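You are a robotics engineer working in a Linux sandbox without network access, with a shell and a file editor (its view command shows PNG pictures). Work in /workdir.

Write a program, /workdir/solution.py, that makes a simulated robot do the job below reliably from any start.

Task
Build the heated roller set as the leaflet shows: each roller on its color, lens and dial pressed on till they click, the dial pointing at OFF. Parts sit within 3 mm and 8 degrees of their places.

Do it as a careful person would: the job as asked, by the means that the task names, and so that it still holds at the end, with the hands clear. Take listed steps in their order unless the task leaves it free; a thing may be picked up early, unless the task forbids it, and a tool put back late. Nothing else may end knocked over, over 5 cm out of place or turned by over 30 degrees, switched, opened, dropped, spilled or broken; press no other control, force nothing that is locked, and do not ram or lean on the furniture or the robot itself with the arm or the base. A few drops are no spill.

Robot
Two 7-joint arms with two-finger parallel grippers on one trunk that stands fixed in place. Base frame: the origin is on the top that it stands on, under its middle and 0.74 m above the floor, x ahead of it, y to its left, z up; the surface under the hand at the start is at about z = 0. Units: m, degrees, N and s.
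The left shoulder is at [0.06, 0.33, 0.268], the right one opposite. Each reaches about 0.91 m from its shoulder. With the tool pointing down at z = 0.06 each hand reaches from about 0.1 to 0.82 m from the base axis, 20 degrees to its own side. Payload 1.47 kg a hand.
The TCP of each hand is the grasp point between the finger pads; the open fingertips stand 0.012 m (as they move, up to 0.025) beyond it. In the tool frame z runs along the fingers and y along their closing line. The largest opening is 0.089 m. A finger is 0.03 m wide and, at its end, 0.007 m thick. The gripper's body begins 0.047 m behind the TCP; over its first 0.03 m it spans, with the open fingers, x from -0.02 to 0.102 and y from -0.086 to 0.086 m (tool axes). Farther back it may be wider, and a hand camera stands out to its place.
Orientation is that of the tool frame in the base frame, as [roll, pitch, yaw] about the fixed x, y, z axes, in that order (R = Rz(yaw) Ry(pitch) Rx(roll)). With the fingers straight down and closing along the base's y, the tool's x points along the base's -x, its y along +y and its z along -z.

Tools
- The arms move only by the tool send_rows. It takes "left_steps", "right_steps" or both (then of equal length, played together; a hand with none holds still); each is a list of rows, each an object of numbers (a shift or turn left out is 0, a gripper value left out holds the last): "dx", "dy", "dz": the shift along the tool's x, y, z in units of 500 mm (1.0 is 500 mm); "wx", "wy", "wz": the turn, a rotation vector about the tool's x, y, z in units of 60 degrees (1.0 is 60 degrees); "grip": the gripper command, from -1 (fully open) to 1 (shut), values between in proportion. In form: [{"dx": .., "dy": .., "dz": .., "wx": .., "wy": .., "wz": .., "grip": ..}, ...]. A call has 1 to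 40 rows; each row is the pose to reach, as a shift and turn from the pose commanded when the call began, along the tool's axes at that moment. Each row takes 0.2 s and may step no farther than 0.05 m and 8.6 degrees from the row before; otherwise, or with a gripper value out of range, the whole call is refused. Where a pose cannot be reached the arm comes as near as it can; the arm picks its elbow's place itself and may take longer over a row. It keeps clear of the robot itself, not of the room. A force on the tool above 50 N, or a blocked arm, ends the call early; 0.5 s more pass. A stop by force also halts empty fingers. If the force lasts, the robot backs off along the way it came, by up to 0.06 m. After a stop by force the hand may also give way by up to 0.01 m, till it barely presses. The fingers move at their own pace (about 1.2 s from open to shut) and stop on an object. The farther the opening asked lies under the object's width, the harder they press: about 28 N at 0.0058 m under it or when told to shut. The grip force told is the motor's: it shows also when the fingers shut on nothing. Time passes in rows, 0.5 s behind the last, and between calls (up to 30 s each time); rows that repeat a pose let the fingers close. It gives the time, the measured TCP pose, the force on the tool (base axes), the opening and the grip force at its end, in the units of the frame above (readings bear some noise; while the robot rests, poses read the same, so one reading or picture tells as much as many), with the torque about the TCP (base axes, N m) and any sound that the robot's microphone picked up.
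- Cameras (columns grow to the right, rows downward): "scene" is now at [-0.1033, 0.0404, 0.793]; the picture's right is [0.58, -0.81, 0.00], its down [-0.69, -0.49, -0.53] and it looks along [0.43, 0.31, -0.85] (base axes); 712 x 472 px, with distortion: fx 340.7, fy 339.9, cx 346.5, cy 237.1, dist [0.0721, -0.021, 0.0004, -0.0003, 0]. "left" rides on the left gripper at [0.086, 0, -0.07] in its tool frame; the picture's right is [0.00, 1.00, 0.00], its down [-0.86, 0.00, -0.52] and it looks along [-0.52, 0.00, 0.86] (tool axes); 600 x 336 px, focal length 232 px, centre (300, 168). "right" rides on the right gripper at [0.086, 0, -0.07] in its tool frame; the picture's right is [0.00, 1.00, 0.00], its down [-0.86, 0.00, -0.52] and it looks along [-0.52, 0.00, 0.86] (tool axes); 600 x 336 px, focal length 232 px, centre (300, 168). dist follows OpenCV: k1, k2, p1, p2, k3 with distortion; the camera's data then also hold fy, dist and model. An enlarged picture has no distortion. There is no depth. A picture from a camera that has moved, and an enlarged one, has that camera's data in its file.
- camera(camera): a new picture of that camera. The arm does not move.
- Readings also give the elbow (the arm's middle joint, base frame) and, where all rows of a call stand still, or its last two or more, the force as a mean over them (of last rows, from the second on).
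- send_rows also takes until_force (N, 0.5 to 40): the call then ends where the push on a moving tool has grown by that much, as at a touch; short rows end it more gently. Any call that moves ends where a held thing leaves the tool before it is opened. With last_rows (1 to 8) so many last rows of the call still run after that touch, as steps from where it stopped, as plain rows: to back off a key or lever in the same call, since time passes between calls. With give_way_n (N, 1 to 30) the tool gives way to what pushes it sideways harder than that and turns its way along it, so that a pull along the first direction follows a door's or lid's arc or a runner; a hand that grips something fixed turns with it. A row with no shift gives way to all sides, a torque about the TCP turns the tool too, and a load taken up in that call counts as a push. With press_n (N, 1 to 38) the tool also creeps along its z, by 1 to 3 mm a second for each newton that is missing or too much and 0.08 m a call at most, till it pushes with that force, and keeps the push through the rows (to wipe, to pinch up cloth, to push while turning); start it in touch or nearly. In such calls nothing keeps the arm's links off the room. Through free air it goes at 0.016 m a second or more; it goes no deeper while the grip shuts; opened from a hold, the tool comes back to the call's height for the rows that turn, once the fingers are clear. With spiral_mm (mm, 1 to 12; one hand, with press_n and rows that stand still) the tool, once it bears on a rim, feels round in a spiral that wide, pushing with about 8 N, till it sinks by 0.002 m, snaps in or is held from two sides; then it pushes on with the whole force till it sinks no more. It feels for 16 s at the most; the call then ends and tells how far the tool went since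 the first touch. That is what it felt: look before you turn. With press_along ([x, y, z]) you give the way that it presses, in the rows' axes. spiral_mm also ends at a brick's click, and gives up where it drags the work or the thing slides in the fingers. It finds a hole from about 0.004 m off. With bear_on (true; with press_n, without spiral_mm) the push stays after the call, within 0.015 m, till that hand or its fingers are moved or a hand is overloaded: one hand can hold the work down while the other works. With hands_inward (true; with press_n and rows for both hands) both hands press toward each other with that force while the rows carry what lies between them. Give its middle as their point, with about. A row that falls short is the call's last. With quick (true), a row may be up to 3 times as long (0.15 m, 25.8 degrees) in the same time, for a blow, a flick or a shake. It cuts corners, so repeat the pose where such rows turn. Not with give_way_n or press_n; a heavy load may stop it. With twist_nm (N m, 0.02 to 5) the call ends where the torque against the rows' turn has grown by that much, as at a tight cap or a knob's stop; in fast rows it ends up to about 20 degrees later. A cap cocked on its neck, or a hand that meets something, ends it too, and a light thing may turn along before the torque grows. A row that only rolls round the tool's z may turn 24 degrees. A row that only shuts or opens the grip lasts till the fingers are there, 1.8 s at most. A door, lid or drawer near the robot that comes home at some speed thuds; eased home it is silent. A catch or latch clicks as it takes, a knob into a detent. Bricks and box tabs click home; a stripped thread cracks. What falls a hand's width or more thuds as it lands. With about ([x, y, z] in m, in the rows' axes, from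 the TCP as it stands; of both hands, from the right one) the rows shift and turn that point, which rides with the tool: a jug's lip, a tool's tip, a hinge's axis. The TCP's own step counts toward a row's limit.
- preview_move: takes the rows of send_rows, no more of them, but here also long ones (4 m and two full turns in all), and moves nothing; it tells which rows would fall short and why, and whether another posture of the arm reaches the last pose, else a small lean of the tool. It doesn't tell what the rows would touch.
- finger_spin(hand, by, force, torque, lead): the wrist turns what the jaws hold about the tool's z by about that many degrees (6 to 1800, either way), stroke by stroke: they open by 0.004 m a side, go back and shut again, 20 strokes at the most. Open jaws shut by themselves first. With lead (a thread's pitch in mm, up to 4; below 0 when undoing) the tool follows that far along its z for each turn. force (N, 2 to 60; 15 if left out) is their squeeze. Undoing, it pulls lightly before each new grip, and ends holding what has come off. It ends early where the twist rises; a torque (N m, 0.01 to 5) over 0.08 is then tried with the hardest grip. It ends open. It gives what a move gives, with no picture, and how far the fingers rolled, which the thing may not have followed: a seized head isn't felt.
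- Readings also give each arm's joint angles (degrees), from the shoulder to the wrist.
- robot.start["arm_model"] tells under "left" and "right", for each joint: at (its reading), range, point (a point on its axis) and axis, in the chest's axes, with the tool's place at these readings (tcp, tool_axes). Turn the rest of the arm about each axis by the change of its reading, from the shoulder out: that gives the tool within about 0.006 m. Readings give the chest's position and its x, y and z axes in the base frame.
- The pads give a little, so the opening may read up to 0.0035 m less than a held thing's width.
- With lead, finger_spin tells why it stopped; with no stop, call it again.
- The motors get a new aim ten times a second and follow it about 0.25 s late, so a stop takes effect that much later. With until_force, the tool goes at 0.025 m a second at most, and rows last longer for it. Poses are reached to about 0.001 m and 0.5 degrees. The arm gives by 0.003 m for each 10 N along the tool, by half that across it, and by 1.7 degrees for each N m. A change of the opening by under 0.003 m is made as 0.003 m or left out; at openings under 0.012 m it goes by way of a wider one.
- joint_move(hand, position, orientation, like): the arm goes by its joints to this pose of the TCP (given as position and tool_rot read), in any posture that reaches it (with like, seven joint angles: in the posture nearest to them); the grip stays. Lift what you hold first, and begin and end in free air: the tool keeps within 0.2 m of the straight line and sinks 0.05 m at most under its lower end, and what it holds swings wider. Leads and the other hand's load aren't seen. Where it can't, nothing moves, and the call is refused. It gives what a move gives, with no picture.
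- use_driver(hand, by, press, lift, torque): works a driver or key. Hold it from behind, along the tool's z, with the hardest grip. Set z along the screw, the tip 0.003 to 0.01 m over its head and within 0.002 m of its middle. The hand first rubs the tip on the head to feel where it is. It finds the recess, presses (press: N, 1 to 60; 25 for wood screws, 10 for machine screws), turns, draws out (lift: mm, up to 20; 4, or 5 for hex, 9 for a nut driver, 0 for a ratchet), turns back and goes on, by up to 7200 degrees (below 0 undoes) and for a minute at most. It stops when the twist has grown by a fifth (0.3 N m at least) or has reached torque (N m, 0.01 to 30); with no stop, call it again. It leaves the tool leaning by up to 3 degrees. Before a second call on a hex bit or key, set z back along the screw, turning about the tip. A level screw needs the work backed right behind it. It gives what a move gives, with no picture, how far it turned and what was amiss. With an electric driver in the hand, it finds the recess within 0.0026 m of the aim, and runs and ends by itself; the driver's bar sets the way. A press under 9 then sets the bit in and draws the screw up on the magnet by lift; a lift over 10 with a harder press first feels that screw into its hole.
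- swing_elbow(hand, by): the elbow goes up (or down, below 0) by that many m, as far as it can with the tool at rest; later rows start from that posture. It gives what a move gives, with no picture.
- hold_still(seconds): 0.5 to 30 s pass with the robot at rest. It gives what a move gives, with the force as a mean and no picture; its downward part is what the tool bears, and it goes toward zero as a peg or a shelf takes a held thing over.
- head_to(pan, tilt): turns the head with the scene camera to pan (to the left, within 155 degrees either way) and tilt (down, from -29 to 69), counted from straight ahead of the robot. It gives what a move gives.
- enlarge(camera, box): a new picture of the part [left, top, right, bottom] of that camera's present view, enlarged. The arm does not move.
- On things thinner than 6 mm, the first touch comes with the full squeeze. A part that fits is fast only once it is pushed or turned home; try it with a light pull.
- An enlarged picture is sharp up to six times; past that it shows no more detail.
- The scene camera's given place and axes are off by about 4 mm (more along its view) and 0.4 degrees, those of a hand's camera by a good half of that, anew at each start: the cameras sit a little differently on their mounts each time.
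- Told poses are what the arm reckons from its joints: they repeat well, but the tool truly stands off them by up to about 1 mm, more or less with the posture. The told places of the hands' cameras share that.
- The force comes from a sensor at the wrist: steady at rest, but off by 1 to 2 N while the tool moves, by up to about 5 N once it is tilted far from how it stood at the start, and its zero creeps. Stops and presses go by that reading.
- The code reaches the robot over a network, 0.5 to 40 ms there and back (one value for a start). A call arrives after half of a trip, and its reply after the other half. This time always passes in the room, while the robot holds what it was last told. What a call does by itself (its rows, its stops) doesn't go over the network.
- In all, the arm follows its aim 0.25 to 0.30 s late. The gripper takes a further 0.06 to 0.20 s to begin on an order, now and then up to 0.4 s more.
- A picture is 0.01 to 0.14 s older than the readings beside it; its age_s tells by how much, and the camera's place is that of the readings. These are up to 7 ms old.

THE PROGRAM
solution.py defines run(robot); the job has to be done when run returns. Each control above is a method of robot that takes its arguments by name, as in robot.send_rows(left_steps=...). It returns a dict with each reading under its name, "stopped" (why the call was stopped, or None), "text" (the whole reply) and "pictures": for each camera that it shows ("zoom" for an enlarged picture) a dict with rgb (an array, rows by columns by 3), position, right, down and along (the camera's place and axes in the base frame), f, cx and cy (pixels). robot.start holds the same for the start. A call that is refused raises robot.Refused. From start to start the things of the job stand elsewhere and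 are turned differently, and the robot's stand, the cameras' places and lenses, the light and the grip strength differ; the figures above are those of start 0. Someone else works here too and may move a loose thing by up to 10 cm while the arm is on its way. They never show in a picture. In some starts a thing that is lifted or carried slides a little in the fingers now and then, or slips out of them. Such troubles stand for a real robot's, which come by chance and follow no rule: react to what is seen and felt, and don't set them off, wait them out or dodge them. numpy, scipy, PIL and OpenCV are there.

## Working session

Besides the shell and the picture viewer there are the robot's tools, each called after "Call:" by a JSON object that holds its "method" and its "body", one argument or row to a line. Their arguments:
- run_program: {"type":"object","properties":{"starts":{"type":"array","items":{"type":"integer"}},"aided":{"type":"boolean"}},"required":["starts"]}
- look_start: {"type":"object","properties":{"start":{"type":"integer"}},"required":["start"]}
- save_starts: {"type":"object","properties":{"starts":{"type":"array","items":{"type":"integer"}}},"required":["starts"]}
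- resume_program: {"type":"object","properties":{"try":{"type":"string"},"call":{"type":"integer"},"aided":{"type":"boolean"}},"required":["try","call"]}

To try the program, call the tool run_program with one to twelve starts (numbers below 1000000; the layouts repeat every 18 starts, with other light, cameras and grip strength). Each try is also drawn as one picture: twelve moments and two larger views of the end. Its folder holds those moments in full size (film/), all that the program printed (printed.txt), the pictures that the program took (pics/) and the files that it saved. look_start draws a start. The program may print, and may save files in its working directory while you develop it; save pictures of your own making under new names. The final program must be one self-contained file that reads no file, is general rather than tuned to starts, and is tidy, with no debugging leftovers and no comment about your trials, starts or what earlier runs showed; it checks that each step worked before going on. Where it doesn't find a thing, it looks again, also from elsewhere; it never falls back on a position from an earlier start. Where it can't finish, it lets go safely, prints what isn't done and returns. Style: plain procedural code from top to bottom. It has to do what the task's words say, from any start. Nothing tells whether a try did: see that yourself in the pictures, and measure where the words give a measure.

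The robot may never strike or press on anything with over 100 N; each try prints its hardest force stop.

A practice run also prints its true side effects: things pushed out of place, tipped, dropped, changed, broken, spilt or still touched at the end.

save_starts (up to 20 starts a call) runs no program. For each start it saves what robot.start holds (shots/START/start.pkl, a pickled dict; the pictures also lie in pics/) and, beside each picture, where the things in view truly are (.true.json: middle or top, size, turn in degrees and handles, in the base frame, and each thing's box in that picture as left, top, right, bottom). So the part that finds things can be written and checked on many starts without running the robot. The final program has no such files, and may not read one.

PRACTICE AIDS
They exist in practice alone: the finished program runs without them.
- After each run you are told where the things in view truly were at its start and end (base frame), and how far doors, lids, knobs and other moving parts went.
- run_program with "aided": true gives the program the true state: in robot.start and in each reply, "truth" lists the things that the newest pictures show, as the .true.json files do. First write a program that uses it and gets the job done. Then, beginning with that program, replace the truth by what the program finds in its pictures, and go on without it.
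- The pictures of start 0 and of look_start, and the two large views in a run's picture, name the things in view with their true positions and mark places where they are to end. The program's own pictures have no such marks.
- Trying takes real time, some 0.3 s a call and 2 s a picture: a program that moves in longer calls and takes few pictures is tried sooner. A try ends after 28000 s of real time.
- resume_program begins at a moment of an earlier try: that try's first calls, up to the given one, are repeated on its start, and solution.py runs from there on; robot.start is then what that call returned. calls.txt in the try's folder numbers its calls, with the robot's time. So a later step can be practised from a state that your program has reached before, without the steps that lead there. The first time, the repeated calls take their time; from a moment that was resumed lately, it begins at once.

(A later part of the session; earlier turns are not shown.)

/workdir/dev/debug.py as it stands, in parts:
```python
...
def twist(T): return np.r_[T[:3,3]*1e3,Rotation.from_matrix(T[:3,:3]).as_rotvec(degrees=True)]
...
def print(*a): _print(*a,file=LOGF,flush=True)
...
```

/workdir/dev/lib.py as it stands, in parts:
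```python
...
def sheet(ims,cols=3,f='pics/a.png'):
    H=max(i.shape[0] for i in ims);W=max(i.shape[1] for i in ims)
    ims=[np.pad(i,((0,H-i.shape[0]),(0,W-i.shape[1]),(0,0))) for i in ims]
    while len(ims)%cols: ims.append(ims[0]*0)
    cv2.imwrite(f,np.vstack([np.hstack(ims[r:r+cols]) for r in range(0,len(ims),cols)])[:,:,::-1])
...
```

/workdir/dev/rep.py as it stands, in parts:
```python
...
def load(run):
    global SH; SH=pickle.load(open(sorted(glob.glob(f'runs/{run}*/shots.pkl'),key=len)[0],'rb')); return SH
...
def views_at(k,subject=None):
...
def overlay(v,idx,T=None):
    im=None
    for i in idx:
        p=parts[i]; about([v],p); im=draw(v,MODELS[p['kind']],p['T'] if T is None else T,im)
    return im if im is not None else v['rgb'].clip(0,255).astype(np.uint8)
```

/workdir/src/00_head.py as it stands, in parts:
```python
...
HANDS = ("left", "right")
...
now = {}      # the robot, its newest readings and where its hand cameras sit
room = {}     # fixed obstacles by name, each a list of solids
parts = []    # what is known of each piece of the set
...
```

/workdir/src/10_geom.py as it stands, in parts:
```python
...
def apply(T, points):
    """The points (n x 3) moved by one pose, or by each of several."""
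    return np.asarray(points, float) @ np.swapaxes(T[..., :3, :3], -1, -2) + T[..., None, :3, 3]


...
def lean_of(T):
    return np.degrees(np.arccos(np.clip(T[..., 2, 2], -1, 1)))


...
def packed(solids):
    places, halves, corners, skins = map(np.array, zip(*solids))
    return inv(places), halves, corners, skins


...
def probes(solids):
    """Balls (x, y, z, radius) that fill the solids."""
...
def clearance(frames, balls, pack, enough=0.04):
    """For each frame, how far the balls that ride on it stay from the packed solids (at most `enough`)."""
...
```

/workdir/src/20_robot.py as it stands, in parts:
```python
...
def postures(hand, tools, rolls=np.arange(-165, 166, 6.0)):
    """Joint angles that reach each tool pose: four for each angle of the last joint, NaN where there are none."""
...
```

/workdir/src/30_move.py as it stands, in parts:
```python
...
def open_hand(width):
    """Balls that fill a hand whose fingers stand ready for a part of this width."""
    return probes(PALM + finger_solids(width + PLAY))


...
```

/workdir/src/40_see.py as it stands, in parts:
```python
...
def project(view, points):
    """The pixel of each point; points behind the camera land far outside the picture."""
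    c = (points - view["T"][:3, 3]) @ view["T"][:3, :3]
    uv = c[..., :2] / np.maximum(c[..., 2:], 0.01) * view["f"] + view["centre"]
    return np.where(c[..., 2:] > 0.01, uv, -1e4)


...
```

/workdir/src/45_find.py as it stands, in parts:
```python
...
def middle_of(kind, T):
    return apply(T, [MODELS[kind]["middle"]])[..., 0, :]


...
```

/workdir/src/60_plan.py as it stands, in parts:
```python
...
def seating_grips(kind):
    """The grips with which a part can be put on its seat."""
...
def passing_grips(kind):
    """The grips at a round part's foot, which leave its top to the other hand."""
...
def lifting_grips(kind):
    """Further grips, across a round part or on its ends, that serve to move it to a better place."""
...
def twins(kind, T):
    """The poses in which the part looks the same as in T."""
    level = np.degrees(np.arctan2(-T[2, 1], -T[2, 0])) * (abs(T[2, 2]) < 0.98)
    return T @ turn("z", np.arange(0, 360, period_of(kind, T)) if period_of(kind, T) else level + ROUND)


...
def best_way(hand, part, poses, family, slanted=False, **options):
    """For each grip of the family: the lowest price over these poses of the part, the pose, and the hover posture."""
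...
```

```bash
cd /workdir && tail -40 runs/037_start47/log.txt | cut -c1-200; ls runs/037_start47; cat dev/lib.py
```

```text
    [431] heater [ 0.21 -0.06 -0.11  0.07 -0.02  0.06] 0.9352
    [433] held dial [-0.02 -0.05 -0.03 -0.46  0.02 -0.16] 0.7412
    [433] heater [-0.21  0.19  0.   -0.01 -0.05 -0.01] 0.9141
    [437] STOP stopped in row 8 (left hand): touch
    [439] lowered 0.0079 [0.5, -0.6, -0.7] [0.11, 0.1, -0.01]
    [441] press 9 {'give_way_n': 2} 0.0683 False [-0.5, -0.5, 9.1] [0.14, 0.08, 0.0]
    [448] heater [ 0.46  0.17 -0.22  0.01 -0.04  0.01] 0.9618
    [448] sight dial [ 0.49  0.01 -0.37  0.02  0.04 -0.18] 0.9183 0.9133
    [456] STOP stopped in row 6 (left hand): touch
    [456] touched 0.0031
    [458] SOUND 'snap' ['heard: snap']
    [458] press 16 {'give_way_n': 2} 0.0833 True [-0.4, 1.2, 15.4] [0.15, 0.12, 0.0]
    [460] press 3 {'give_way_n': 2} 0.0832 True [1.1, -1.6, 3.5] [0.1, 0.05, -0.01]
    [464] heater [-0.13  0.08  0.06  0.02  0.04 -0.01] 0.9064
    [464] check dial [-0.15 -0.23 -0.21  0.08 -0.05 -0.01] 0.8233 0.9466
    [469] found lens 0.8616 [ 246.88 -134.68    6.99  102.65   39.65 -102.64]
neither hand can get at the lens
    [472] found lens 0.8787 [ 246.88 -134.59    6.96  102.35   40.01 -102.34]
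neither hand can get at the lens
    [475] found lens 0.8657 [ 246.92 -134.6     6.97  102.45   39.9  -102.43]
neither hand can get at the lens
    [478] found lens 0.8524 [ 246.99 -134.68    6.97  102.67   39.63 -102.66]
neither hand can get at the lens
    [480] found lens 0.8787 [ 246.88 -134.58    6.97  102.35   40.01 -102.34]
neither hand can get at the lens
    [483] found lens 0.8787 [ 246.85 -134.62    6.97  102.38   39.98 -102.37]
neither hand can get at the lens
    [486] found lens 0.8787 [ 246.87 -134.6     6.95  102.38   39.97 -102.37]
neither hand can get at the lens
    [489] found lens 0.8657 [ 246.88 -134.6     6.97  102.44   39.91 -102.43]
neither hand can get at the lens
    [492] found lens 0.8657 [ 246.9  -134.57    6.97  102.4    39.95 -102.39]
neither hand can get at the lens
    [495] found lens 0.8657 [ 246.89 -134.62    6.97  102.5    39.83 -102.49]
neither hand can get at the lens
    [498] found lens 0.8657 [ 246.89 -134.6     6.97  102.45   39.89 -102.44]
neither hand can get at the lens
Stopped: the lens could not be seated
Not done: lens, pin tub, cover
    [498] cpu 55.1518 pictures 112
calls.txt
film
film.png
log.txt
pics
printed.txt
shots.pkl
solution.py
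import time,glob,pickle,re,sys,json
for _f in sorted(glob.glob('src/[0-8]*.py')): exec(compile(open(_f).read(),_f,'exec'))
np.set_printoptions(precision=3,suppress=True,linewidth=170)
def twist(T): return np.r_[T[:3,3]*1e3,Rotation.from_matrix(T[:3,:3]).as_rotvec(degrees=True)]
def draw(view,model,T,im=None,col=None):
    im=view['rgb'].clip(0,255).astype(np.uint8).copy() if im is None else im
    P,D=outline(model,T,view)
    if len(P):
        uv,n=edge_normals(view,T,P,D); off,tr=nearest_edges(view,uv,n,np.full(len(P),2.5))
        for p,o,t in zip(uv,off,tr): cv2.circle(im,tuple(np.round(p*16).astype(int)),16,col or ((0,255,0) if t>0 and abs(o)<1 else (255,0,0)),-1,cv2.LINE_AA,4)
    return im
def sheet(ims,cols=3,f='pics/a.png'):
    H=max(i.shape[0] for i in ims);W=max(i.shape[1] for i in ims)
    ims=[np.pad(i,((0,H-i.shape[0]),(0,W-i.shape[1]),(0,0))) for i in ims]
    while len(ims)%cols: ims.append(ims[0]*0)
    cv2.imwrite(f,np.vstack([np.hstack(ims[r:r+cols]) for r in range(0,len(ims),cols)])[:,:,::-1])
def old_mount(L,hand):
    F=[(S[h+'_opening'],c) for t,h,S,c in L if t=='finger' and h==hand]; shots=[]
    for k,(o,c) in enumerate(F):
        c=dict(c); r=c['rgb']
        if k==0: c['rgb']=r[:,:420]
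        elif k==1: c['rgb']=r[:,180:]; c['cx']-=180
        else: c['rgb']=r[:,60:540]; c['cx']-=60
        shots.append(c)
    return mount_from_fingers(shots,(F[0][0],F[2][0]))
def load_views(d,tags):
    L=pickle.load(open(d+'/log.pkl','rb')); M={h:old_mount(L,h)[0] for h in HANDS}; out=[]
    for t,h,S,c in L:
        if t in tags:
            now.update(S); v=make_view(c,tool(h)@M[h]); v['solids']=arm_solids(h); v['tool']=tool(h); v['tag']=t
            v['told']=pose(c['position'],np.array([c['right'],c['down'],c['along']]).T)@inv(NOMINAL_MOUNT)@M[h]; out.append(v)
    return out
def ortho(views,T,hx,hy,res):
    X,Y=np.meshgrid(np.arange(-hx,hx,res),np.arange(hy,-hy,-res)); P=apply(T,np.stack([X,Y,0*X],-1).reshape(-1,3)).reshape(X.shape+(3,))
    im=np.zeros(X.shape+(3,),np.float32)
    for v in views:
        uv=project(v,P); m=in_picture(v,uv,0); im[m]=sample(v['rgb'],uv)[m]
    return im.clip(0,255).astype(np.uint8)
NAMES={'roller deck':'deck','small roller':'small','heat dial':'dial','lamp lens':'lens','pin tub':'tub','medium roller':'medium','roller heater':'heater','large roller':'large','roller cover':'cover','roller set leaflet':'leaflet'}
def things(s):
    T={}
    for k in (s%18,s%18+18):
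      for c in ['scene','left','right']:
        for t in json.load(open(f'shots/{k}/pics/000_{c}.true.json'))['things']:
            if t['name'] in NAMES and not any(n==t['name'] and norm(np.subtract(p,t['centre']))<0.008 for n,p in T): T[(t['name'],tuple(t['centre']))]=dict(t,kind=NAMES[t['name']])
    return [T[k] for k in sorted(T)]
```

```bash
cd /workdir && export OMP_NUM_THREADS=1 OPENBLAS_NUM_THREADS=1 && cat > dev/t51.py <<'EOF'
exec(open('dev/rep.py').read())
load('037_start47')
k=len(SH)-2
v=views_at(k,13)
print({n:len(s) for n,s in room.items()})
print('mat',twist(now['mat']), 'lens in mat', twist(inv(now['mat'])@parts[13]['T']))
for n in ('peg','holder'):
    for s in room.get(n,[]): print(n,(inv(now['mat'])@s[0])[:3,3]*1000, (s[0][:3,3]-middle_of('lens',parts[13]['T']))*1000)
for p in parts: print(p['name'], p['T'][:3,3]*1000, p['seated'])
ims=[overlay(x,[13]) for x in v]
for im,x in zip(ims,v):
    for n in ('peg','holder','other set'):
        for s in room.get(n,[]):
            b=probes([s]); uv=project(x,b[:,:3])
            for p in uv:
                if abs(p).max()<2000: cv2.circle(im,tuple(p.round().astype(int)),1,(255,255,0) if n!='other set' else (255,0,255),-1)
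sheet(ims,2)
part=parts[13]
for name,fams in (('seat',seating_grips('lens')),('pass',passing_grips('lens')),('lift',lifting_grips('lens'))):
    for f in fams:
        for hand in HANDS:
            for sl in (False,True):
                pr=best_way(hand,part,twins('lens',part['T']),f,sl)[0]
                print(name,f['width'],hand,sl,pr.round())
EOF
python dev/t51.py
```

```text
{'mast': 7, 'leaflet': 6, 'walls': 2, 'other set': 5, 'holder': 1, 'peg': 1}
mat [343.601 199.195   0.185  -0.095  -0.017 -89.911] lens in mat [333.668 -97.237   6.285  37.228  84.401 -37.199]
peg [314.135 -34.171   4.395] [70.19  26.178 -1.969]
holder [ 314.287 -106.818    3.614] [-2.457 25.912 -2.685]
heater [359.791 181.246  -1.026] False
deck [384.734 183.208  46.963] True
large roller [406.349 265.164  50.965] True
large roller [409.499 225.288  50.958] True
large roller [363.122 101.251  50.962] True
large roller [359.973 141.127  50.969] True
medium roller [412.649 185.413  50.951] True
medium roller [356.823 181.003  50.975] True
small roller [415.799 145.537  50.945] True
small roller [418.949 105.661  50.938] True
small roller [353.673 220.879  50.982] True
small roller [350.523 260.754  50.989] True
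dial [306.505 106.812  40.987] True
lens [ 246.891 -134.616    6.97 ] False
pin tub [133.97  136.846  -0.009] False
cover [415.632 431.551  -0.104] False
seat 0.014 left False [inf]
seat 0.014 left True [inf]
seat 0.014 right False [inf]
seat 0.014 right True [inf]
seat 0.014 left False [inf inf]
seat 0.014 left True [inf inf]
seat 0.014 right False [inf inf]
seat 0.014 right True [inf inf]
pass 0.008 left False [inf inf]
pass 0.008 left True [inf inf]
pass 0.008 right False [inf inf]
pass 0.008 right True [inf inf]
lift 0.014 left False [inf inf inf inf inf inf]
lift 0.014 left True [inf inf inf inf inf inf]
lift 0.014 right False [inf inf inf inf inf inf]
lift 0.014 right True [inf inf inf inf inf inf]
lift 0.019399999999999997 left False [inf inf inf inf inf inf]
lift 0.019399999999999997 left True [inf inf inf inf inf inf]
lift 0.019399999999999997 right False [inf inf inf inf inf inf]
lift 0.019399999999999997 right True [inf inf inf inf inf inf]
lift 0.014 left False [inf inf inf inf]
lift 0.014 left True [inf inf inf inf]
lift 0.014 right False [inf inf inf inf]
lift 0.014 right True [inf inf inf inf]
lift 0.019399999999999997 left False [inf inf inf inf]
lift 0.019399999999999997 left True [inf inf inf inf]
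lift 0.019399999999999997 right False [inf inf inf inf]
lift 0.019399999999999997 right True [inf inf inf inf]
lift 0.014 left False [inf inf inf inf]
lift 0.014 left True [inf inf inf inf]
lift 0.014 right False [inf inf inf inf]
lift 0.014 right True [inf inf inf inf]
lift 0.019399999999999997 left False [inf inf inf inf]
lift 0.019399999999999997 left True [inf inf inf inf]
lift 0.019399999999999997 right False [inf inf inf inf]
lift 0.019399999999999997 right True [inf inf inf inf]
```

View /workdir/pics/a.png

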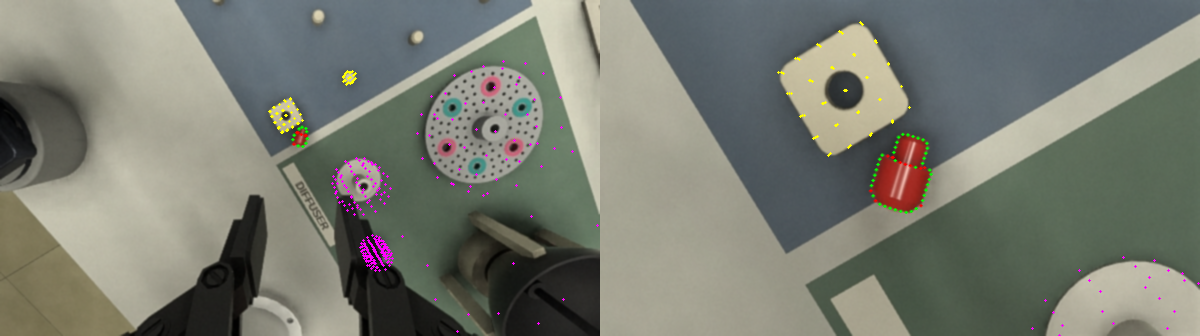

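```bash
cd /workdir && export OMP_NUM_THREADS=1 OPENBLAS_NUM_THREADS=1 && cat > dev/t51.py <<'EOF'
exec(open('dev/rep.py').read())
load('037_start47')
k=len(SH)-2
v=views_at(k,13)
part=parts[13]
P=twins('lens',part['T']); print(len(P), lean_of(part['T']))
for name,fams in (('pass',passing_grips('lens')),('lift',lifting_grips('lens')[:2])):
    for f in fams:
        balls=open_hand(f['width'])
        for G in f['G']:
            tools=P@G
            low=apply(tools,balls[:,:3])[...,2].min(1)
            i=np.argmax(-tools[:,2,2])
            print(name,f['width'],twist(G),'low',low[i].round(4),'down',tools[i,2,2].round(3),{n:round(float(clearance(tools[i:i+1],balls,packed(s))[0]),4) for n,s in room.items() if s}, [np.isfinite(postures(h,tools[i:i+1])[...,0]).sum() for h in HANDS])
EOF
python dev/t51.py
```

```text
24 90.00505012450951
pass 0.008 [-17.972   0.     -9.7   127.279  -0.    127.279] low 0.0009 down -1.0 {'mast': 0.04, 'leaflet': 0.04, 'walls': 0.04, 'other set': 0.0355, 'holder': -0.0023, 'peg': 0.0306} [np.int64(28), np.int64(29)]
pass 0.008 [-17.972  -0.     -9.7     0.     90.      0.   ] low 0.0009 down -1.0 {'mast': 0.04, 'leaflet': 0.04, 'walls': 0.04, 'other set': 0.0355, 'holder': -0.0023, 'peg': 0.0306} [np.int64(28), np.int64(34)]
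lift 0.014 [-18.164   0.      0.2   127.279  -0.    127.279] low 0.0012 down -1.0 {'mast': 0.04, 'leaflet': 0.04, 'walls': 0.04, 'other set': 0.0285, 'holder': -0.0021, 'peg': 0.0394} [np.int64(28), np.int64(25)]
lift 0.014 [-18.164   0.     12.2   127.279  -0.    127.279] low 0.0012 down -1.0 {'mast': 0.04, 'leaflet': 0.04, 'walls': 0.04, 'other set': 0.0229, 'holder': -0.0021, 'peg': 0.04} [np.int64(27), np.int64(25)]
lift 0.014 [-18.164   0.     24.2   127.279  -0.    127.279] low 0.0012 down -1.0 {'mast': 0.04, 'leaflet': 0.04, 'walls': 0.04, 'other set': 0.0191, 'holder': -0.0021, 'peg': 0.04} [np.int64(31), np.int64(25)]
lift 0.014 [-18.164  -0.     24.2     0.     90.      0.   ] low 0.0012 down -1.0 {'mast': 0.04, 'leaflet': 0.04, 'walls': 0.04, 'other set': 0.0191, 'holder': -0.0021, 'peg': 0.04} [np.int64(31), np.int64(32)]
lift 0.014 [-18.164  -0.     12.2     0.     90.      0.   ] low 0.0012 down -1.0 {'mast': 0.04, 'leaflet': 0.04, 'walls': 0.04, 'other set': 0.0229, 'holder': -0.0021, 'peg': 0.04} [np.int64(27), np.int64(32)]
lift 0.014 [-18.164  -0.      0.2     0.     90.      0.   ] low 0.0012 down -1.0 {'mast': 0.04, 'leaflet': 0.04, 'walls': 0.04, 'other set': 0.0285, 'holder': -0.0021, 'peg': 0.0394} [np.int64(28), np.int64(32)]
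lift 0.019399999999999997 [-18.196 -11.      9.7    69.282  69.282  69.282] low 0.0015 down -1.0 {'mast': 0.04, 'leaflet': 0.04, 'walls': 0.04, 'other set': 0.04, 'holder': -0.0018, 'peg': 0.04} [np.int64(29), np.int64(31)]
lift 0.019399999999999997 [-18.196   0.      9.7    69.282  69.282  69.282] low 0.0015 down -1.0 {'mast': 0.04, 'leaflet': 0.04, 'walls': 0.04, 'other set': 0.0319, 'holder': -0.0018, 'peg': 0.04} [np.int64(28), np.int64(31)]
lift 0.019399999999999997 [-18.196  11.      9.7    69.282  69.282  69.282] low 0.0015 down -1.0 {'mast': 0.04, 'leaflet': 0.04, 'walls': 0.04, 'other set': 0.021, 'holder': -0.0007, 'peg': 0.0375} [np.int64(28), np.int64(33)]
lift 0.019399999999999997 [-18.196  11.      9.7   -69.282  69.282 -69.282] low 0.0015 down -1.0 {'mast': 0.04, 'leaflet': 0.04, 'walls': 0.04, 'other set': 0.021, 'holder': -0.0007, 'peg': 0.0375} [np.int64(20), np.int64(33)]
lift 0.019399999999999997 [-18.196  -0.      9.7   -69.282  69.282 -69.282] low 0.0015 down -1.0 {'mast': 0.04, 'leaflet': 0.04, 'walls': 0.04, 'other set': 0.0319, 'holder': -0.0018, 'peg': 0.04} [np.int64(20), np.int64(31)]
lift 0.019399999999999997 [-18.196 -11.      9.7   -69.282  69.282 -69.282] low 0.0015 down -1.0 {'mast': 0.04, 'leaflet': 0.04, 'walls': 0.04, 'other set': 0.04, 'holder': -0.0018, 'peg': 0.04} [np.int64(21), np.int64(31)]
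```

```bash
cd /workdir && grep -A2 "moved" runs/03[5-7]*/log.txt | cut -c1-170 | head -90; cat dev/t30.py
```

```text
runs/036_start15/log.txt:    [97] REFUSED joint_move [ 40.79 -10.59   4.15 130.83 -29.22  53.68 -70.86] [  76.    11.9  -95.1   70.3   23.6   77.4 -119.5] it found no way
runs/036_start15/log.txt-    [104] held deck [ 0.2  -0.03  0.11  0.02  0.05 -0.01] 0.9374
runs/036_start15/log.txt-    [104] heater [ 0.49  1.17  0.15 -0.   -0.02 -0.02] 0.8299
--
runs/036_start4/log.txt:    [273] REFUSED joint_move [  -2.28  -13.65   29.26  131.59   16.44   58.62 -111.67] [-56.3  14.9  91.9 123.  -21.8  63.1 -62. ] it found no way
runs/036_start4/log.txt-    [278] held medium roller [ 0.2   0.02 -0.48  0.07 -0.84  0.  ] 0.6529
runs/036_start4/log.txt-    [278] heater [ 0.03 -0.12 -0.07 -0.03  0.02  0.01] 0.8155
--
runs/036_start8/log.txt:    [395] moved heater [296.54 134.48  -0.51]
runs/036_start8/log.txt-    [395] found heater [ 152.29  -34.85   -0.06   -0.02    0.01 -133.09] 0.1526
runs/036_start8/log.txt-things round the small roller are not as they were
--
runs/036_start8/log.txt:    [416] REFUSED joint_move [-23.87 -12.37  16.54 119.19   4.7   49.31  74.71] [-68.7  11.1 101.  132.5 -14.   50.5  71.6] it found no way there;
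runs/036_start8/log.txt-    [422] held small roller [-0.6   0.04 -0.91 -0.01 -0.23 -0.  ] 0.6542
runs/036_start8/log.txt-    [422] heater [-0.28  0.35 -0.12  0.04 -0.02 -0.09] 0.8417
--
runs/037_start36/log.txt:    [258] REFUSED joint_move [-19.6   -8.82  38.76 112.91  21.49  59.28  75.83] [-42.6  15.8  99.1 132.2 -19.7  52.1  54.5] it found no way there
runs/037_start36/log.txt-    [263] held medium roller [-1.2   0.06 -0.7  -0.02 -0.31  0.  ] 0.6885
runs/037_start36/log.txt-    [263] heater [ 0.25  0.23  0.17  0.02 -0.04  0.11] 0.8592
--
runs/037_start37/log.txt:    [497] REFUSED joint_move [ 146.37   98.4  -115.31  166.86   69.65  124.52  124.  ] [ 132.5  112.5 -111.3  168.2   61.6  127.1  131.4] it foun
runs/037_start37/log.txt:    [497] REFUSED joint_move [ 140.49   90.39 -137.96  153.05   54.56   95.41  133.87] [ 132.5  112.5 -111.3  168.2   61.6  127.1  131.4] it foun
runs/037_start37/log.txt:    [497] REFUSED joint_move [ 161.89   78.59 -113.95  155.67   69.71  115.87  152.34] [ 132.5  112.5 -111.3  168.2   61.6  127.1  131.4] it foun
runs/037_start37/log.txt:    [497] REFUSED joint_move [ 135.49   87.72 -123.32  168.02   66.79  127.07  146.96] [ 132.5  112.5 -111.3  168.2   61.6  127.1  131.4] it foun
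runs/037_start37/log.txt:    [497] REFUSED joint_move [ 147.55   84.58 -123.65  154.87   37.68  140.57  132.46] [ 132.5  112.5 -111.3  168.2   61.6  127.1  131.4] it foun
runs/037_start37/log.txt-    [510] held dial [-0.09  0.16  0.    0.47  0.3  -0.33] 0.8548
runs/037_start37/log.txt-    [516] STOP stopped in row 15 (left hand): touch
--
runs/037_start39/log.txt:    [312] moved dial [150.69  -4.35   0.02]
runs/037_start39/log.txt-    [312] found dial 0.4246 [ 159.8    -7.64   -0.02   -0.     -0.   -150.53]
runs/037_start39/log.txt-things round the large roller are not as they were
runs/037_start39/log.txt:    [321] moved lens [ 133.81 -150.81    7.06]
runs/037_start39/log.txt-    [321] found lens 0.3796 [ 150.69 -152.76    6.99 -119.87   14.65  119.87]
runs/037_start39/log.txt-    [321] found dial 0.7729 [151.22  -3.44   0.01  -0.     0.   127.92]
--
runs/037_start41/log.txt:    [619] REFUSED joint_move [ 62.84  29.92   7.17  79.58 -11.14  37.04 -91.4 ] [67.3 49.7  3.5 60.1 21.6 88.4 51.2] it found no way there; nothi
runs/037_start41/log.txt-    [625] held pin tub [-0.03 -0.14 -0.21 -0.06 -0.09 -0.  ] 0.6441
runs/037_start41/log.txt-    [625] heater [-0.45 -0.3  -0.   -0.    0.02  0.01] 0.9375
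--
runs/037_start43/log.txt:    [100] REFUSED joint_move [-23.91 -17.32  27.34 120.14 -31.95  49.48 -80.63] [-42.8  15.9  92.1 129.9 -20.3  52.9 -87.6] it found no way there
runs/037_start43/log.txt-    [107] held large roller [-0.03  0.27 -0.59  0.06 -0.72  0.01] 0.7259
runs/037_start43/log.txt-    [107] heater [ 0.09  0.49  0.09  0.07 -0.06 -0.07] 0.8479
--
runs/037_start49/log.txt:    [403] REFUSED joint_move [ 114.98   12.85 -106.57  111.77    0.67  109.42  -43.03] [ 30.  -11.5 -17.3 132.1  -2.3  83.9  20.8] it found no wa
runs/037_start49/log.txt:    [404] REFUSED joint_move [ 112.26   35.21 -100.39  138.26   19.65  109.1   -33.06] [ 56.    8.7 -21.9 124.1  -0.2  96.7  19.9] it found no wa
runs/037_start49/log.txt-    [410] held small roller [-0.44 -0.19 -0.69  0.   -0.51 -0.  ] 0.7593
runs/037_start49/log.txt-    [410] heater [-0.08  0.27  0.03 -0.   -0.   -0.03] 0.8214
--
runs/037_start49/log.txt:    [487] moved heater [321.5  293.79  -0.25]
runs/037_start49/log.txt-    [487] found heater [248.39 290.35   0.05  -0.01  -0.     2.66] 0.3103
runs/037_start49/log.txt-    [492] found heater [322.01 293.84  -0.01  -0.01   0.01   2.41] 0.8603
--
runs/037_start49/log.txt:    [540] REFUSED joint_move [ 13.13 -35.99  60.17 147.27 -41.85  32.19  63.  ] [  3.  -29.5  71.7 145.9  37.2  50.7 136.6] it found no way there
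runs/037_start49/log.txt-    [546] held lens [ 0.    0.04  0.03 -0.03 -0.17 -0.01] 0.7864
runs/037_start49/log.txt-    [551] offered [ 0.19  0.11 -1.61 -0.04  1.93 -0.  ] 0.8
--
runs/037_start50/log.txt:    [580] REFUSED joint_move [ -1.96 -28.18  49.79 146.82  25.97  55.26  39.  ] [-21.   63.3  83.   99.4  -8.5  62.3 -61.3] it found no way there
runs/037_start50/log.txt-    [585] held dial [ 0.31 -1.01  1.02 -0.15  0.02  0.02] 0.8724
runs/037_start50/log.txt-    [585] heater [-0.36  0.47  0.39 -0.05  0.08  0.07] 0.9349
--
runs/037_start52/log.txt:    [175] REFUSED joint_move [ 12.4  -11.07  20.05 133.18  14.83  48.69 -82.4 ] [-69.1  12.8  91.5 122.3 -19.5  63.  -61.9] it found no way there
runs/037_start52/log.txt-    [180] held large roller [-0.19  0.33 -0.56  0.07 -0.19  0.  ] 0.669
runs/037_start52/log.txt-    [180] heater [ 0.32 -0.2   0.03 -0.04 -0.    0.03] 0.7727
exec(open('dev/lib.py').read().replace('def things(s)','def truth(s)')); exec(open('src/90_run.py').read())
def log(*a): pass
OFF={2:(0,-.1),1:(-.05,.05),9:(-.1,0),11:(0,-.1),12:(-.1,0),14:(0,-.15)}
def put(h,q):
    T=link_frames(h,q)[7][0]; now.update({h+'_joint angles':q,h+'_position':T[:3,3],h+'_tool_rot':Rotation.from_matrix(T[:3,:3]).as_euler('xyz',degrees=True),h+'_opening':0.04})
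def setup(s):
    now.clear(); room.clear(); parts[:]=list_parts(); now['busy hand']='left'; now.update({'clicked':False,'failed grips':[],'left dead ends':[],'right dead ends':[]}); TH=truth(s)
    for h in HANDS: put(h,PARKED[h])
    ox,oy=OFF.get(s,(0,0)); now['mat']=T=flat_pose(0.3465+ox,0.3+oy,0,-90); room['mast']=MAST
    stand=MODELS['leaflet']['solids']; lf=[flat_pose(*t['centre'][:2],0,t['yaw'])@shift(y=-0.0965) for t in TH if t['kind']=='leaflet']
    room['leaflet']=(moved(lf[0],stand) if lf else [])+moved(T@shift(0.57,0.165),stand)
    room["walls"] = moved(T, [block((-2, -0.362), (-2, 2), (-1, 2)), block((-2, 2), (0.4, 2), (-1, 2))])
    for t in TH:
        k=t['kind']; p=next((p for p in parts if p['kind']==k and p['T'] is None),None)
        if p is None: continue
        if k=='lens': p['T']=flat_pose(*t['centre'][:2],0,t['yaw']+180)@lying(7,19.4)
        else: p['T']=flat_pose(*t['centre'][:2],max(0,t['centre'][2]-t['size'][2]/2) if k=='deck' else 0,t['yaw']-(90 if k=='dial' else 0)*0)
if __name__=='__main__':
  for s in map(int,sys.argv[1:]):
    setup(s); out=[]; t0=time.time()
    for p in parts[1:]:
        if p['T'] is None: out.append(p['kind']+'?')
        else:
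            try:
                pl=plan_pick([p],p); G=pl['G']; now['busy hand']=pl['hand']
                out.append(f"{p['kind'][:3]}:{pl['hand'][0]}{pl['price']:.0f}"+({0:'',100:'H',400:'SD'}[pl['toll']])+(f"/{180-lean_of(G):.0f}" if 1<180-lean_of(G)<89 else '')+('s' if pl['back'][2]<0.089 else '')+('/long' if pl['width']>0.05 else ''))
            except TypeError as e: out.append(p['kind']+':FAIL')
        p['seated']=True; note({})
    print(s,'%.0fs'%(time.time()-t0),*out,flush=True)
```

```bash
cd /workdir && export OMP_NUM_THREADS=1 OPENBLAS_NUM_THREADS=1 && grep -h "\] moved" runs/0[2-3]*/log.txt | cut -c1-100 | wc -l; grep "\] moved" runs/0[2-3]*/log.txt | cut -c1-100; cat > dev/t52.py <<'EOF'
exec(open('dev/rep.py').read())
for run in sys.argv[1:]:
    load(run); s=int(run.split('start')[1])
    first=next(x for x in SH if all(p['T'] is not None for p in x['parts']))
    out=[]
    for kind in ('heater','deck','dial','lens','tub','cover'):
        i=next(i for i,p in enumerate(first['parts']) if p['kind']==kind)
        P=[middle_of(kind,x['parts'][i]['T'])[:2] for x in SH if x['parts'][i]['T'] is not None and not x['parts'][i]['hand'] and not x['parts'][i]['due'] and not x['parts'][i]['moves']]
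        d=norm(np.array(P)-P[0],axis=1).max()
        out.append(f"{kind} {d*1000:.0f}")
    print(run,*out, 'lens', (inv(first['now']['mat'])@first['parts'][13]['T'])[:2,3].round(3))
EOF
python dev/t52.py $(ls runs | grep -E "^03[67]")
```

```text
22
runs/029_start0/log.txt:    [99] moved dial [246.31  92.03   0.01]
runs/029_start0/log.txt:    [111] moved dial [246.56  92.46  -0.1 ]
runs/029_start0/log.txt:    [113] moved dial [247.13  92.24  -0.01]
runs/029_start0/log.txt:    [127] moved dial [246.64  90.51   0.  ]
runs/029_start0/log.txt:    [160] moved dial [247.31  92.57  -0.13]
runs/029_start0/log.txt:    [170] moved dial [248.01  90.52   0.  ]
runs/029_start0/log.txt:    [181] moved dial [245.25  91.96   0.  ]
runs/029_start0/log.txt:    [189] moved dial [246.97  90.57  -0.  ]
runs/029_start0/log.txt:    [196] moved dial [245.82  92.69  -0.  ]
runs/029_start0/log.txt:    [198] moved dial [247.26  92.38  -0.05]
runs/029_start0/log.txt:    [207] moved dial [247.51  90.66  -0.  ]
runs/029_start0/log.txt:    [214] moved dial [246.44  90.66   0.01]
runs/029_start0/log.txt:    [215] moved dial [247.5   92.38  -0.04]
runs/029_start0/log.txt:    [226] moved dial [245.77  93.24   0.  ]
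runs/030_start8/log.txt:    [406] moved heater [297.06 134.43  -0.56]
runs/030_start9/log.txt:    [289] moved heater [265.64 273.05  -0.11]
runs/033_start11/log.txt:    [167] moved small roller [429.09  -9.56   0.02]
runs/033_start13/log.txt:    [133] moved small roller [334.94 161.61  -0.06]
runs/036_start8/log.txt:    [395] moved heater [296.54 134.48  -0.51]
runs/037_start39/log.txt:    [312] moved dial [150.69  -4.35   0.02]
runs/037_start39/log.txt:    [321] moved lens [ 133.81 -150.81    7.06]
runs/037_start49/log.txt:    [487] moved heater [321.5  293.79  -0.25]
036_start12 heater 3 deck 1 dial 3 lens 1 tub 0 cover 1 lens [ 0.373 -0.172]
036_start15 heater 8 deck 5 dial 1 lens 3 tub 2 cover 4 lens [ 0.301 -0.19 ]
036_start17 heater 2 deck 1 dial 1 lens 1 tub 0 cover 1 lens [ 0.266 -0.271]
036_start4 heater 2 deck 4 dial 2 lens 1 tub 2 cover 1 lens [ 0.32 -0.21]
036_start8 heater 3 deck 1 dial 1 lens 1 tub 0 cover 1 lens [ 0.364 -0.054]
036_start9 heater 2 deck 2 dial 1 lens 1 tub 2 cover 2 lens [ 0.196 -0.132]
037_start36 heater 3 deck 98 dial 1 lens 2 tub 1 cover 4 lens [ 0.297 -0.123]
037_start37 heater 2 deck 3 dial 98 lens 1 tub 2 cover 2 lens [ 0.337 -0.145]
037_start38 heater 1 deck 2 dial 1 lens 1 tub 54 cover 0 lens [ 0.368 -0.159]
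037_start39 heater 2 deck 1 dial 1 lens 2 tub 2 cover 2 lens [ 0.349 -0.211]
037_start41 heater 2 deck 0 dial 1 lens 1 tub 2 cover 0 lens [ 0.293 -0.214]
037_start42 heater 1 deck 73 dial 1 lens 1 tub 0 cover 0 lens [ 0.378 -0.143]
037_start43 heater 5 deck 1 dial 4 lens 5 tub 3 cover 3 lens [ 0.35  -0.065]
037_start46 heater 1 deck 1 dial 1 lens 1 tub 1 cover 3 lens [ 0.359 -0.259]
037_start47 heater 1 deck 1 dial 2 lens 3 tub 0 cover 0 lens [ 0.337 -0.098]
037_start49 heater 4 deck 1 dial 1 lens 1 tub 0 cover 28 lens [ 0.228 -0.223]
037_start50 heater 2 deck 1 dial 1 lens 0 tub 2 cover 1 lens [ 0.331 -0.157]
037_start52 heater 2 deck 1 dial 2 lens 2 tub 0 cover 1 lens [ 0.449 -0.116]
```

```bash
cd /workdir && python - <<'EOF'
import json,glob
for s in range(18):
    row=[]
    for k in (s,s+18):
        L=None
        for c in ['scene','left','right']:
            for t in json.load(open(f'shots/{k}/pics/000_{c}.true.json'))['things']:
                if t['name']=='lamp lens': L=(t['centre'],t.get('size'),round(t['yaw']))
        row.append(L)
    print(s,row)
EOF
```

```text
0 [([0.215, -0.006, 0.007], [0.014, 0.014, 0.02], 56), ([0.215, -0.006, 0.007], [0.014, 0.014, 0.02], 56)]
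1 [([0.149, 0.003, 0.007], [0.014, 0.014, 0.02], 96), ([0.149, 0.003, 0.007], [0.014, 0.014, 0.02], 96)]
2 [([0.196, -0.169, 0.007], [0.014, 0.014, 0.02], -170), ([0.196, -0.169, 0.007], [0.014, 0.014, 0.02], -170)]
3 [([0.143, -0.152, 0.007], [0.014, 0.014, 0.02], 171), ([0.143, -0.152, 0.007], [0.014, 0.014, 0.02], 171)]
4 [([0.131, -0.032, 0.007], [0.014, 0.014, 0.02], 72), ([0.131, -0.032, 0.007], [0.014, 0.014, 0.02], 72)]
5 [([0.121, 0.005, 0.007], [0.014, 0.014, 0.02], 10), ([0.121, 0.005, 0.007], [0.014, 0.014, 0.02], 10)]
6 [([0.208, -0.071, 0.007], [0.014, 0.014, 0.02], 41), ([0.208, -0.071, 0.007], [0.014, 0.014, 0.02], 41)]
7 [([0.282, -0.109, 0.007], [0.014, 0.014, 0.02], 110), ([0.283, -0.109, 0.007], [0.014, 0.014, 0.02], 110)]
8 [([0.242, -0.205, 0.007], [0.014, 0.014, 0.02], -100), ([0.242, -0.205, 0.007], [0.014, 0.014, 0.02], -100)]
9 [([0.121, 0.098, 0.007], [0.014, 0.014, 0.02], -33), ([0.121, 0.098, 0.007], [0.014, 0.014, 0.02], -33)]
10 [([0.086, -0.1, 0.007], [0.014, 0.014, 0.02], -85), ([0.086, -0.1, 0.007], [0.014, 0.014, 0.02], -85)]
11 [([0.239, -0.142, 0.007], [0.014, 0.014, 0.02], 43), ([0.239, -0.142, 0.007], [0.014, 0.014, 0.02], 43)]
12 [([0.079, -0.067, 0.007], [0.014, 0.014, 0.02], 64), ([0.079, -0.067, 0.007], [0.014, 0.014, 0.02], 64)]
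13 [([0.128, 0.078, 0.007], [0.014, 0.014, 0.02], -127), ([0.128, 0.078, 0.007], [0.014, 0.014, 0.02], -127)]
14 [([0.187, -0.193, 0.007], [0.014, 0.014, 0.02], 86), ([0.187, -0.193, 0.007], [0.014, 0.014, 0.02], 86)]
15 [([0.148, -0.008, 0.007], [0.014, 0.014, 0.02], 45), ([0.148, -0.008, 0.007], [0.014, 0.014, 0.02], 45)]
16 [([0.219, -0.15, 0.007], [0.014, 0.014, 0.02], -156), ([0.219, -0.15, 0.007], [0.014, 0.014, 0.02], -156)]
17 [([0.082, 0.038, 0.007], [0.014, 0.014, 0.02], 56), ([0.082, 0.038, 0.007], [0.014, 0.014, 0.02], 56)]
```

```bash
cd /workdir && grep -n -i "lens" runs/033_start11/log.txt | cut -c1-200 | head -30; grep -n -B3 -A12 "did not close on the dial" runs/037_start37/log.txt | cut -c1-220
```

```text
169:Not done: large roller, large roller, medium roller, medium roller, small roller, small roller, small roller, small roller, dial, lens, pin tub, cover
136-    [464] sight dial [-1.02 -0.2  -0.38 -0.03 -0.04  1.24] 0.8379 0.9527
137-    [466] sight dial [ 0.2  -0.15  0.36  0.04  0.07  1.88] 0.8429 0.8244
138-    [470] closed 0.0 0.028 [0.1, 0.1, 0.1]
139:the fingers did not close on the dial as they should
140-    [478] found dial 0.9195 [ 180.25  258.96    0.01    0.     -0.02 -121.54]
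141-    [478] plan dial left 400 910 [ 140.   90. -122.  168.   50.  109.  147.] [ -2.49   4.32  29.6  148.44 -85.7   19.54]
142-    [489] sight dial [-0.76 -0.24 -0.43 -0.02 -0.01 -5.5 ] 0.8408 0.9308
143-    [490] sight dial [-0.17 -0.15 -0.08 -0.04 -0.03  0.06] 0.7403 0.5072
144-    [495] closed 0.0282 0.028 [0.2, 0.1, 0.1]
145-    [497] held dial [ 0.12 -0.3  -0.07 -0.57 -0.47  0.44] 0.75
146-    [497] set down dial [504.9  110.96   4.37  -0.01   0.1  179.98]
147-    [497] REFUSED joint_move [ 146.37   98.4  -115.31  166.86   69.65  124.52  124.  ] [ 132.5  112.5 -111.3  168.2   61.6  127.1  131.4] it found no way there; nothing moved
148-    [497] REFUSED joint_move [ 140.49   90.39 -137.96  153.05   54.56   95.41  133.87] [ 132.5  112.5 -111.3  168.2   61.6  127.1  131.4] it found no way there; nothing moved
149-    [497] REFUSED joint_move [ 161.89   78.59 -113.95  155.67   69.71  115.87  152.34] [ 132.5  112.5 -111.3  168.2   61.6  127.1  131.4] it found no way there; nothing moved
150-    [497] REFUSED joint_move [ 135.49   87.72 -123.32  168.02   66.79  127.07  146.96] [ 132.5  112.5 -111.3  168.2   61.6  127.1  131.4] it found no way there; nothing moved
151-    [497] REFUSED joint_move [ 147.55   84.58 -123.65  154.87   37.68  140.57  132.46] [ 132.5  112.5 -111.3  168.2   61.6  127.1  131.4] it found no way there; nothing moved
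```

```bash
cd /workdir && head -24 runs/037_start36/log.txt | cut -c1-200; echo; grep -n -B6 -A8 "no free way" runs/037_start42/log.txt | cut -c1-220; echo; grep -n -B12 -A14 "has turned" runs/037_start43/log.txt | cut -c1-200
```

```text
    [24] plan deck left 0 656 [  79.   85. -122.  169.   44.   91.   93.] [-14.82   0.    36.01 178.46   0.    23.49]
    [57] sight deck [ 0.92 -0.1   4.32  0.05 -0.39 -0.2 ] 0.9194 0.9447
    [58] sight deck [ 3.46  0.47  0.24 -0.09  0.07 -2.34] 0.0697 0.0241
    [58] found deck 0.9445 [ 98.46 520.02   0.87   0.14  -0.28  14.86]
    [58] unfit 0.0654 10.2353
things round the deck are not as they were
    [61] plan deck left 0 505 [  55.   81. -121.  167.   50.   86.   81.] [-17.34   0.    34.67 179.56   0.    12.56]
    [65] sight deck [-1.73 11.35  0.24  0.09 -0.16 -6.17] 0.0648 0.0608
    [65] found deck 0.94 [ 78.25 545.48   0.31   0.33  -0.03  15.51]
    [65] unfit 0.0325 0.7222
things round the deck are not as they were
    [67] plan deck left 0 427 [  43.   78. -122.  167.   56.   85.   69.] [-20.     0.    32.67 180.     0.     0.  ]
    [70] sight deck [-0.31  0.11 -0.05 -0.13  0.11  0.  ] 0.9118 0.9459
    [72] sight deck [-0.2  -0.22  0.22 -0.1   0.05  0.08] 0.9324 0.933
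    [76] closed 0.0061 0.006 [-0.1, 0.1, -0.4]
    [81] joint_move off [  95.18   32.44 -152.1    98.9    36.75  107.94   96.29] [  89.9   34.  -149.8   98.4   38.9  109.8   94.3]
    [89] held deck [-0.34  0.06 -0.01  0.07 -0.01 -0.03] 0.9078
    [89] heater [-0.76 -1.09 -0.15 -0.08  0.04 -0.19] 0.7805
    [92] held deck [-0.02  0.03 -0.01  0.06  0.01 -0.03] 0.8916
    [94] held deck [ 0.   -0.02 -0.01  0.01  0.   -0.  ] 0.8958
    [102] STOP stopped in row 8 (left hand): touch
    [104] lowered 0.0002 [-0.4, 0.3, 0.4] [-0.21, 0.01, -0.03]
    [107] heater [-0.23  0.45 -0.07  0.05  0.02 -0.05] 0.8417
    [107] check deck [ 0.59  0.23  0.05  0.09  0.05 -0.1 ] 0.8994 0.9338

2-    [52] sight deck [ 0.07 -0.46  0.84  0.77 -0.29  0.08] 0.9078 0.9423
3-    [54] sight deck [ 1.6   0.05  0.2   0.15 -0.45 -2.56] 0.0658 0.0232
4-    [54] found deck 0.9252 [114.38 513.46  -0.02   0.08  -0.05 156.75]
5-    [54] unfit 0.0731 4.3653
6-things round the deck are not as they were
7-    [57] plan deck left 0 617 [  27.   81. -126.  167.   57.  103.   15.] [ 14.82   0.    36.01 178.46  -0.   -23.49]
8:the left arm found no free way
9-    [58] plan deck left 400 648 [-51. -66. -50. 171. -31.  70. -87.] [-24.82   0.    36.01 178.46   0.    23.49]
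10-    [65] sight deck [ 0.1  -0.06  0.11 -0.22  0.08  0.05] 0.875 0.9458
11-    [66] sight deck [ 0.26 -0.08 -0.34  0.32 -0.18 -0.07] 0.9144 0.9402
12-    [70] closed 0.006 0.006 [-0.5, -0.4, -0.3]
13-    [74] held deck [ 0.11  0.1   0.03 -0.09 -0.12  0.39] 0.9368
14-    [74] set down deck [285.6  499.38   3.84  -0.12  -0.06 -60.07]
15-    [77] held deck [ 0.03 -0.05  0.07 -0.08 -0.05 -0.01] 0.9466
16-    [82] STOP stopped in row 10 (left hand): touch

130-    [413] heater [-0.13  0.09  0.1   0.02  0.02 -0.04] 0.8364
131-    [422] STOP stopped in row 7 (left hand): touch
132-    [423] lowered 0.0005 [0.0, 0.0, 0.0] [0.01, 0.0, 0.01]
133-    [427] heater [ 0.31 -0.31  0.02  0.04  0.01 -0.02] 0.8919
134-    [427] check small roller [-0.16  0.48  0.   -0.01 -0.01 -0.06] 0.5781 0.9115
135-    [430] found dial 0.9308 [108.83  98.66  -0.22   0.02  -0.02 -81.64]
136-    [430] plan dial left 0 223 [ 79. -41.  -1. 171.  -1.  50. -93.] [   0.     -0.     26.27  127.28 -127.28   -0.  ]
137-    [435] sight dial [ 1.07 -0.02 -0.28 -0.06 -0.    0.06] 0.8241 0.9487
138-    [437] sight dial [-0.3   0.48 -0.25 -0.02  0.   -0.12] 0.7627 0.5495
139-    [441] closed 0.028 0.028 [0.1, -0.2, -0.2]
140-    [447] held dial [-0.07  0.62  0.71 -0.52  0.12  9.56] 0.8021
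141-    [447] heater [-1.53 -0.48 -0.06 -0.04  0.14 -0.07] 0.8582
142:the dial has turned in the fingers
143-    [450] held dial [ 0.01 -0.02  0.03 -0.32 -0.18  2.88] 0.7766
144-    [450] heater [-0.16  0.25 -0.07 -0.03  0.05  0.07] 0.96
145-    [453] held dial [-0.06 -0.   -0.    0.03  0.25  0.32] 0.7725
146-    [453] heater [-0.1   0.61  0.06  0.07  0.2   0.07] 0.9094
147-    [459] STOP stopped in row 5 (left hand): touch
148-    [460] lowered 0.0014 [3.0, -1.5, -0.9] [-0.02, -0.03, 0.01]
149-    [467] heater [ 0.65 -1.35  0.06 -0.01 -0.1  -0.02] 0.7596
150-    [467] sight dial [ 0.52 -1.48 -0.29 -0.03 -0.01  0.01] 0.8929 0.9133
151-    [475] STOP stopped in row 7 (left hand): touch
152-    [475] touched 0.0027
153-    [477] SOUND 'snap' ['heard: snap']
154-    [477] press 16 {'give_way_n': 2} 0.0835 True [-0.9, 0.9, 16.8] [0.11, 0.22, 0.02]
155-    [480] press 3 {'give_way_n': 2} 0.0838 True [1.8, -0.4, 4.0] [0.02, -0.05, 0.0]
156-    [483] heater [-1.17  0.86  0.13 -0.04  0.07 -0.08] 0.9592
```

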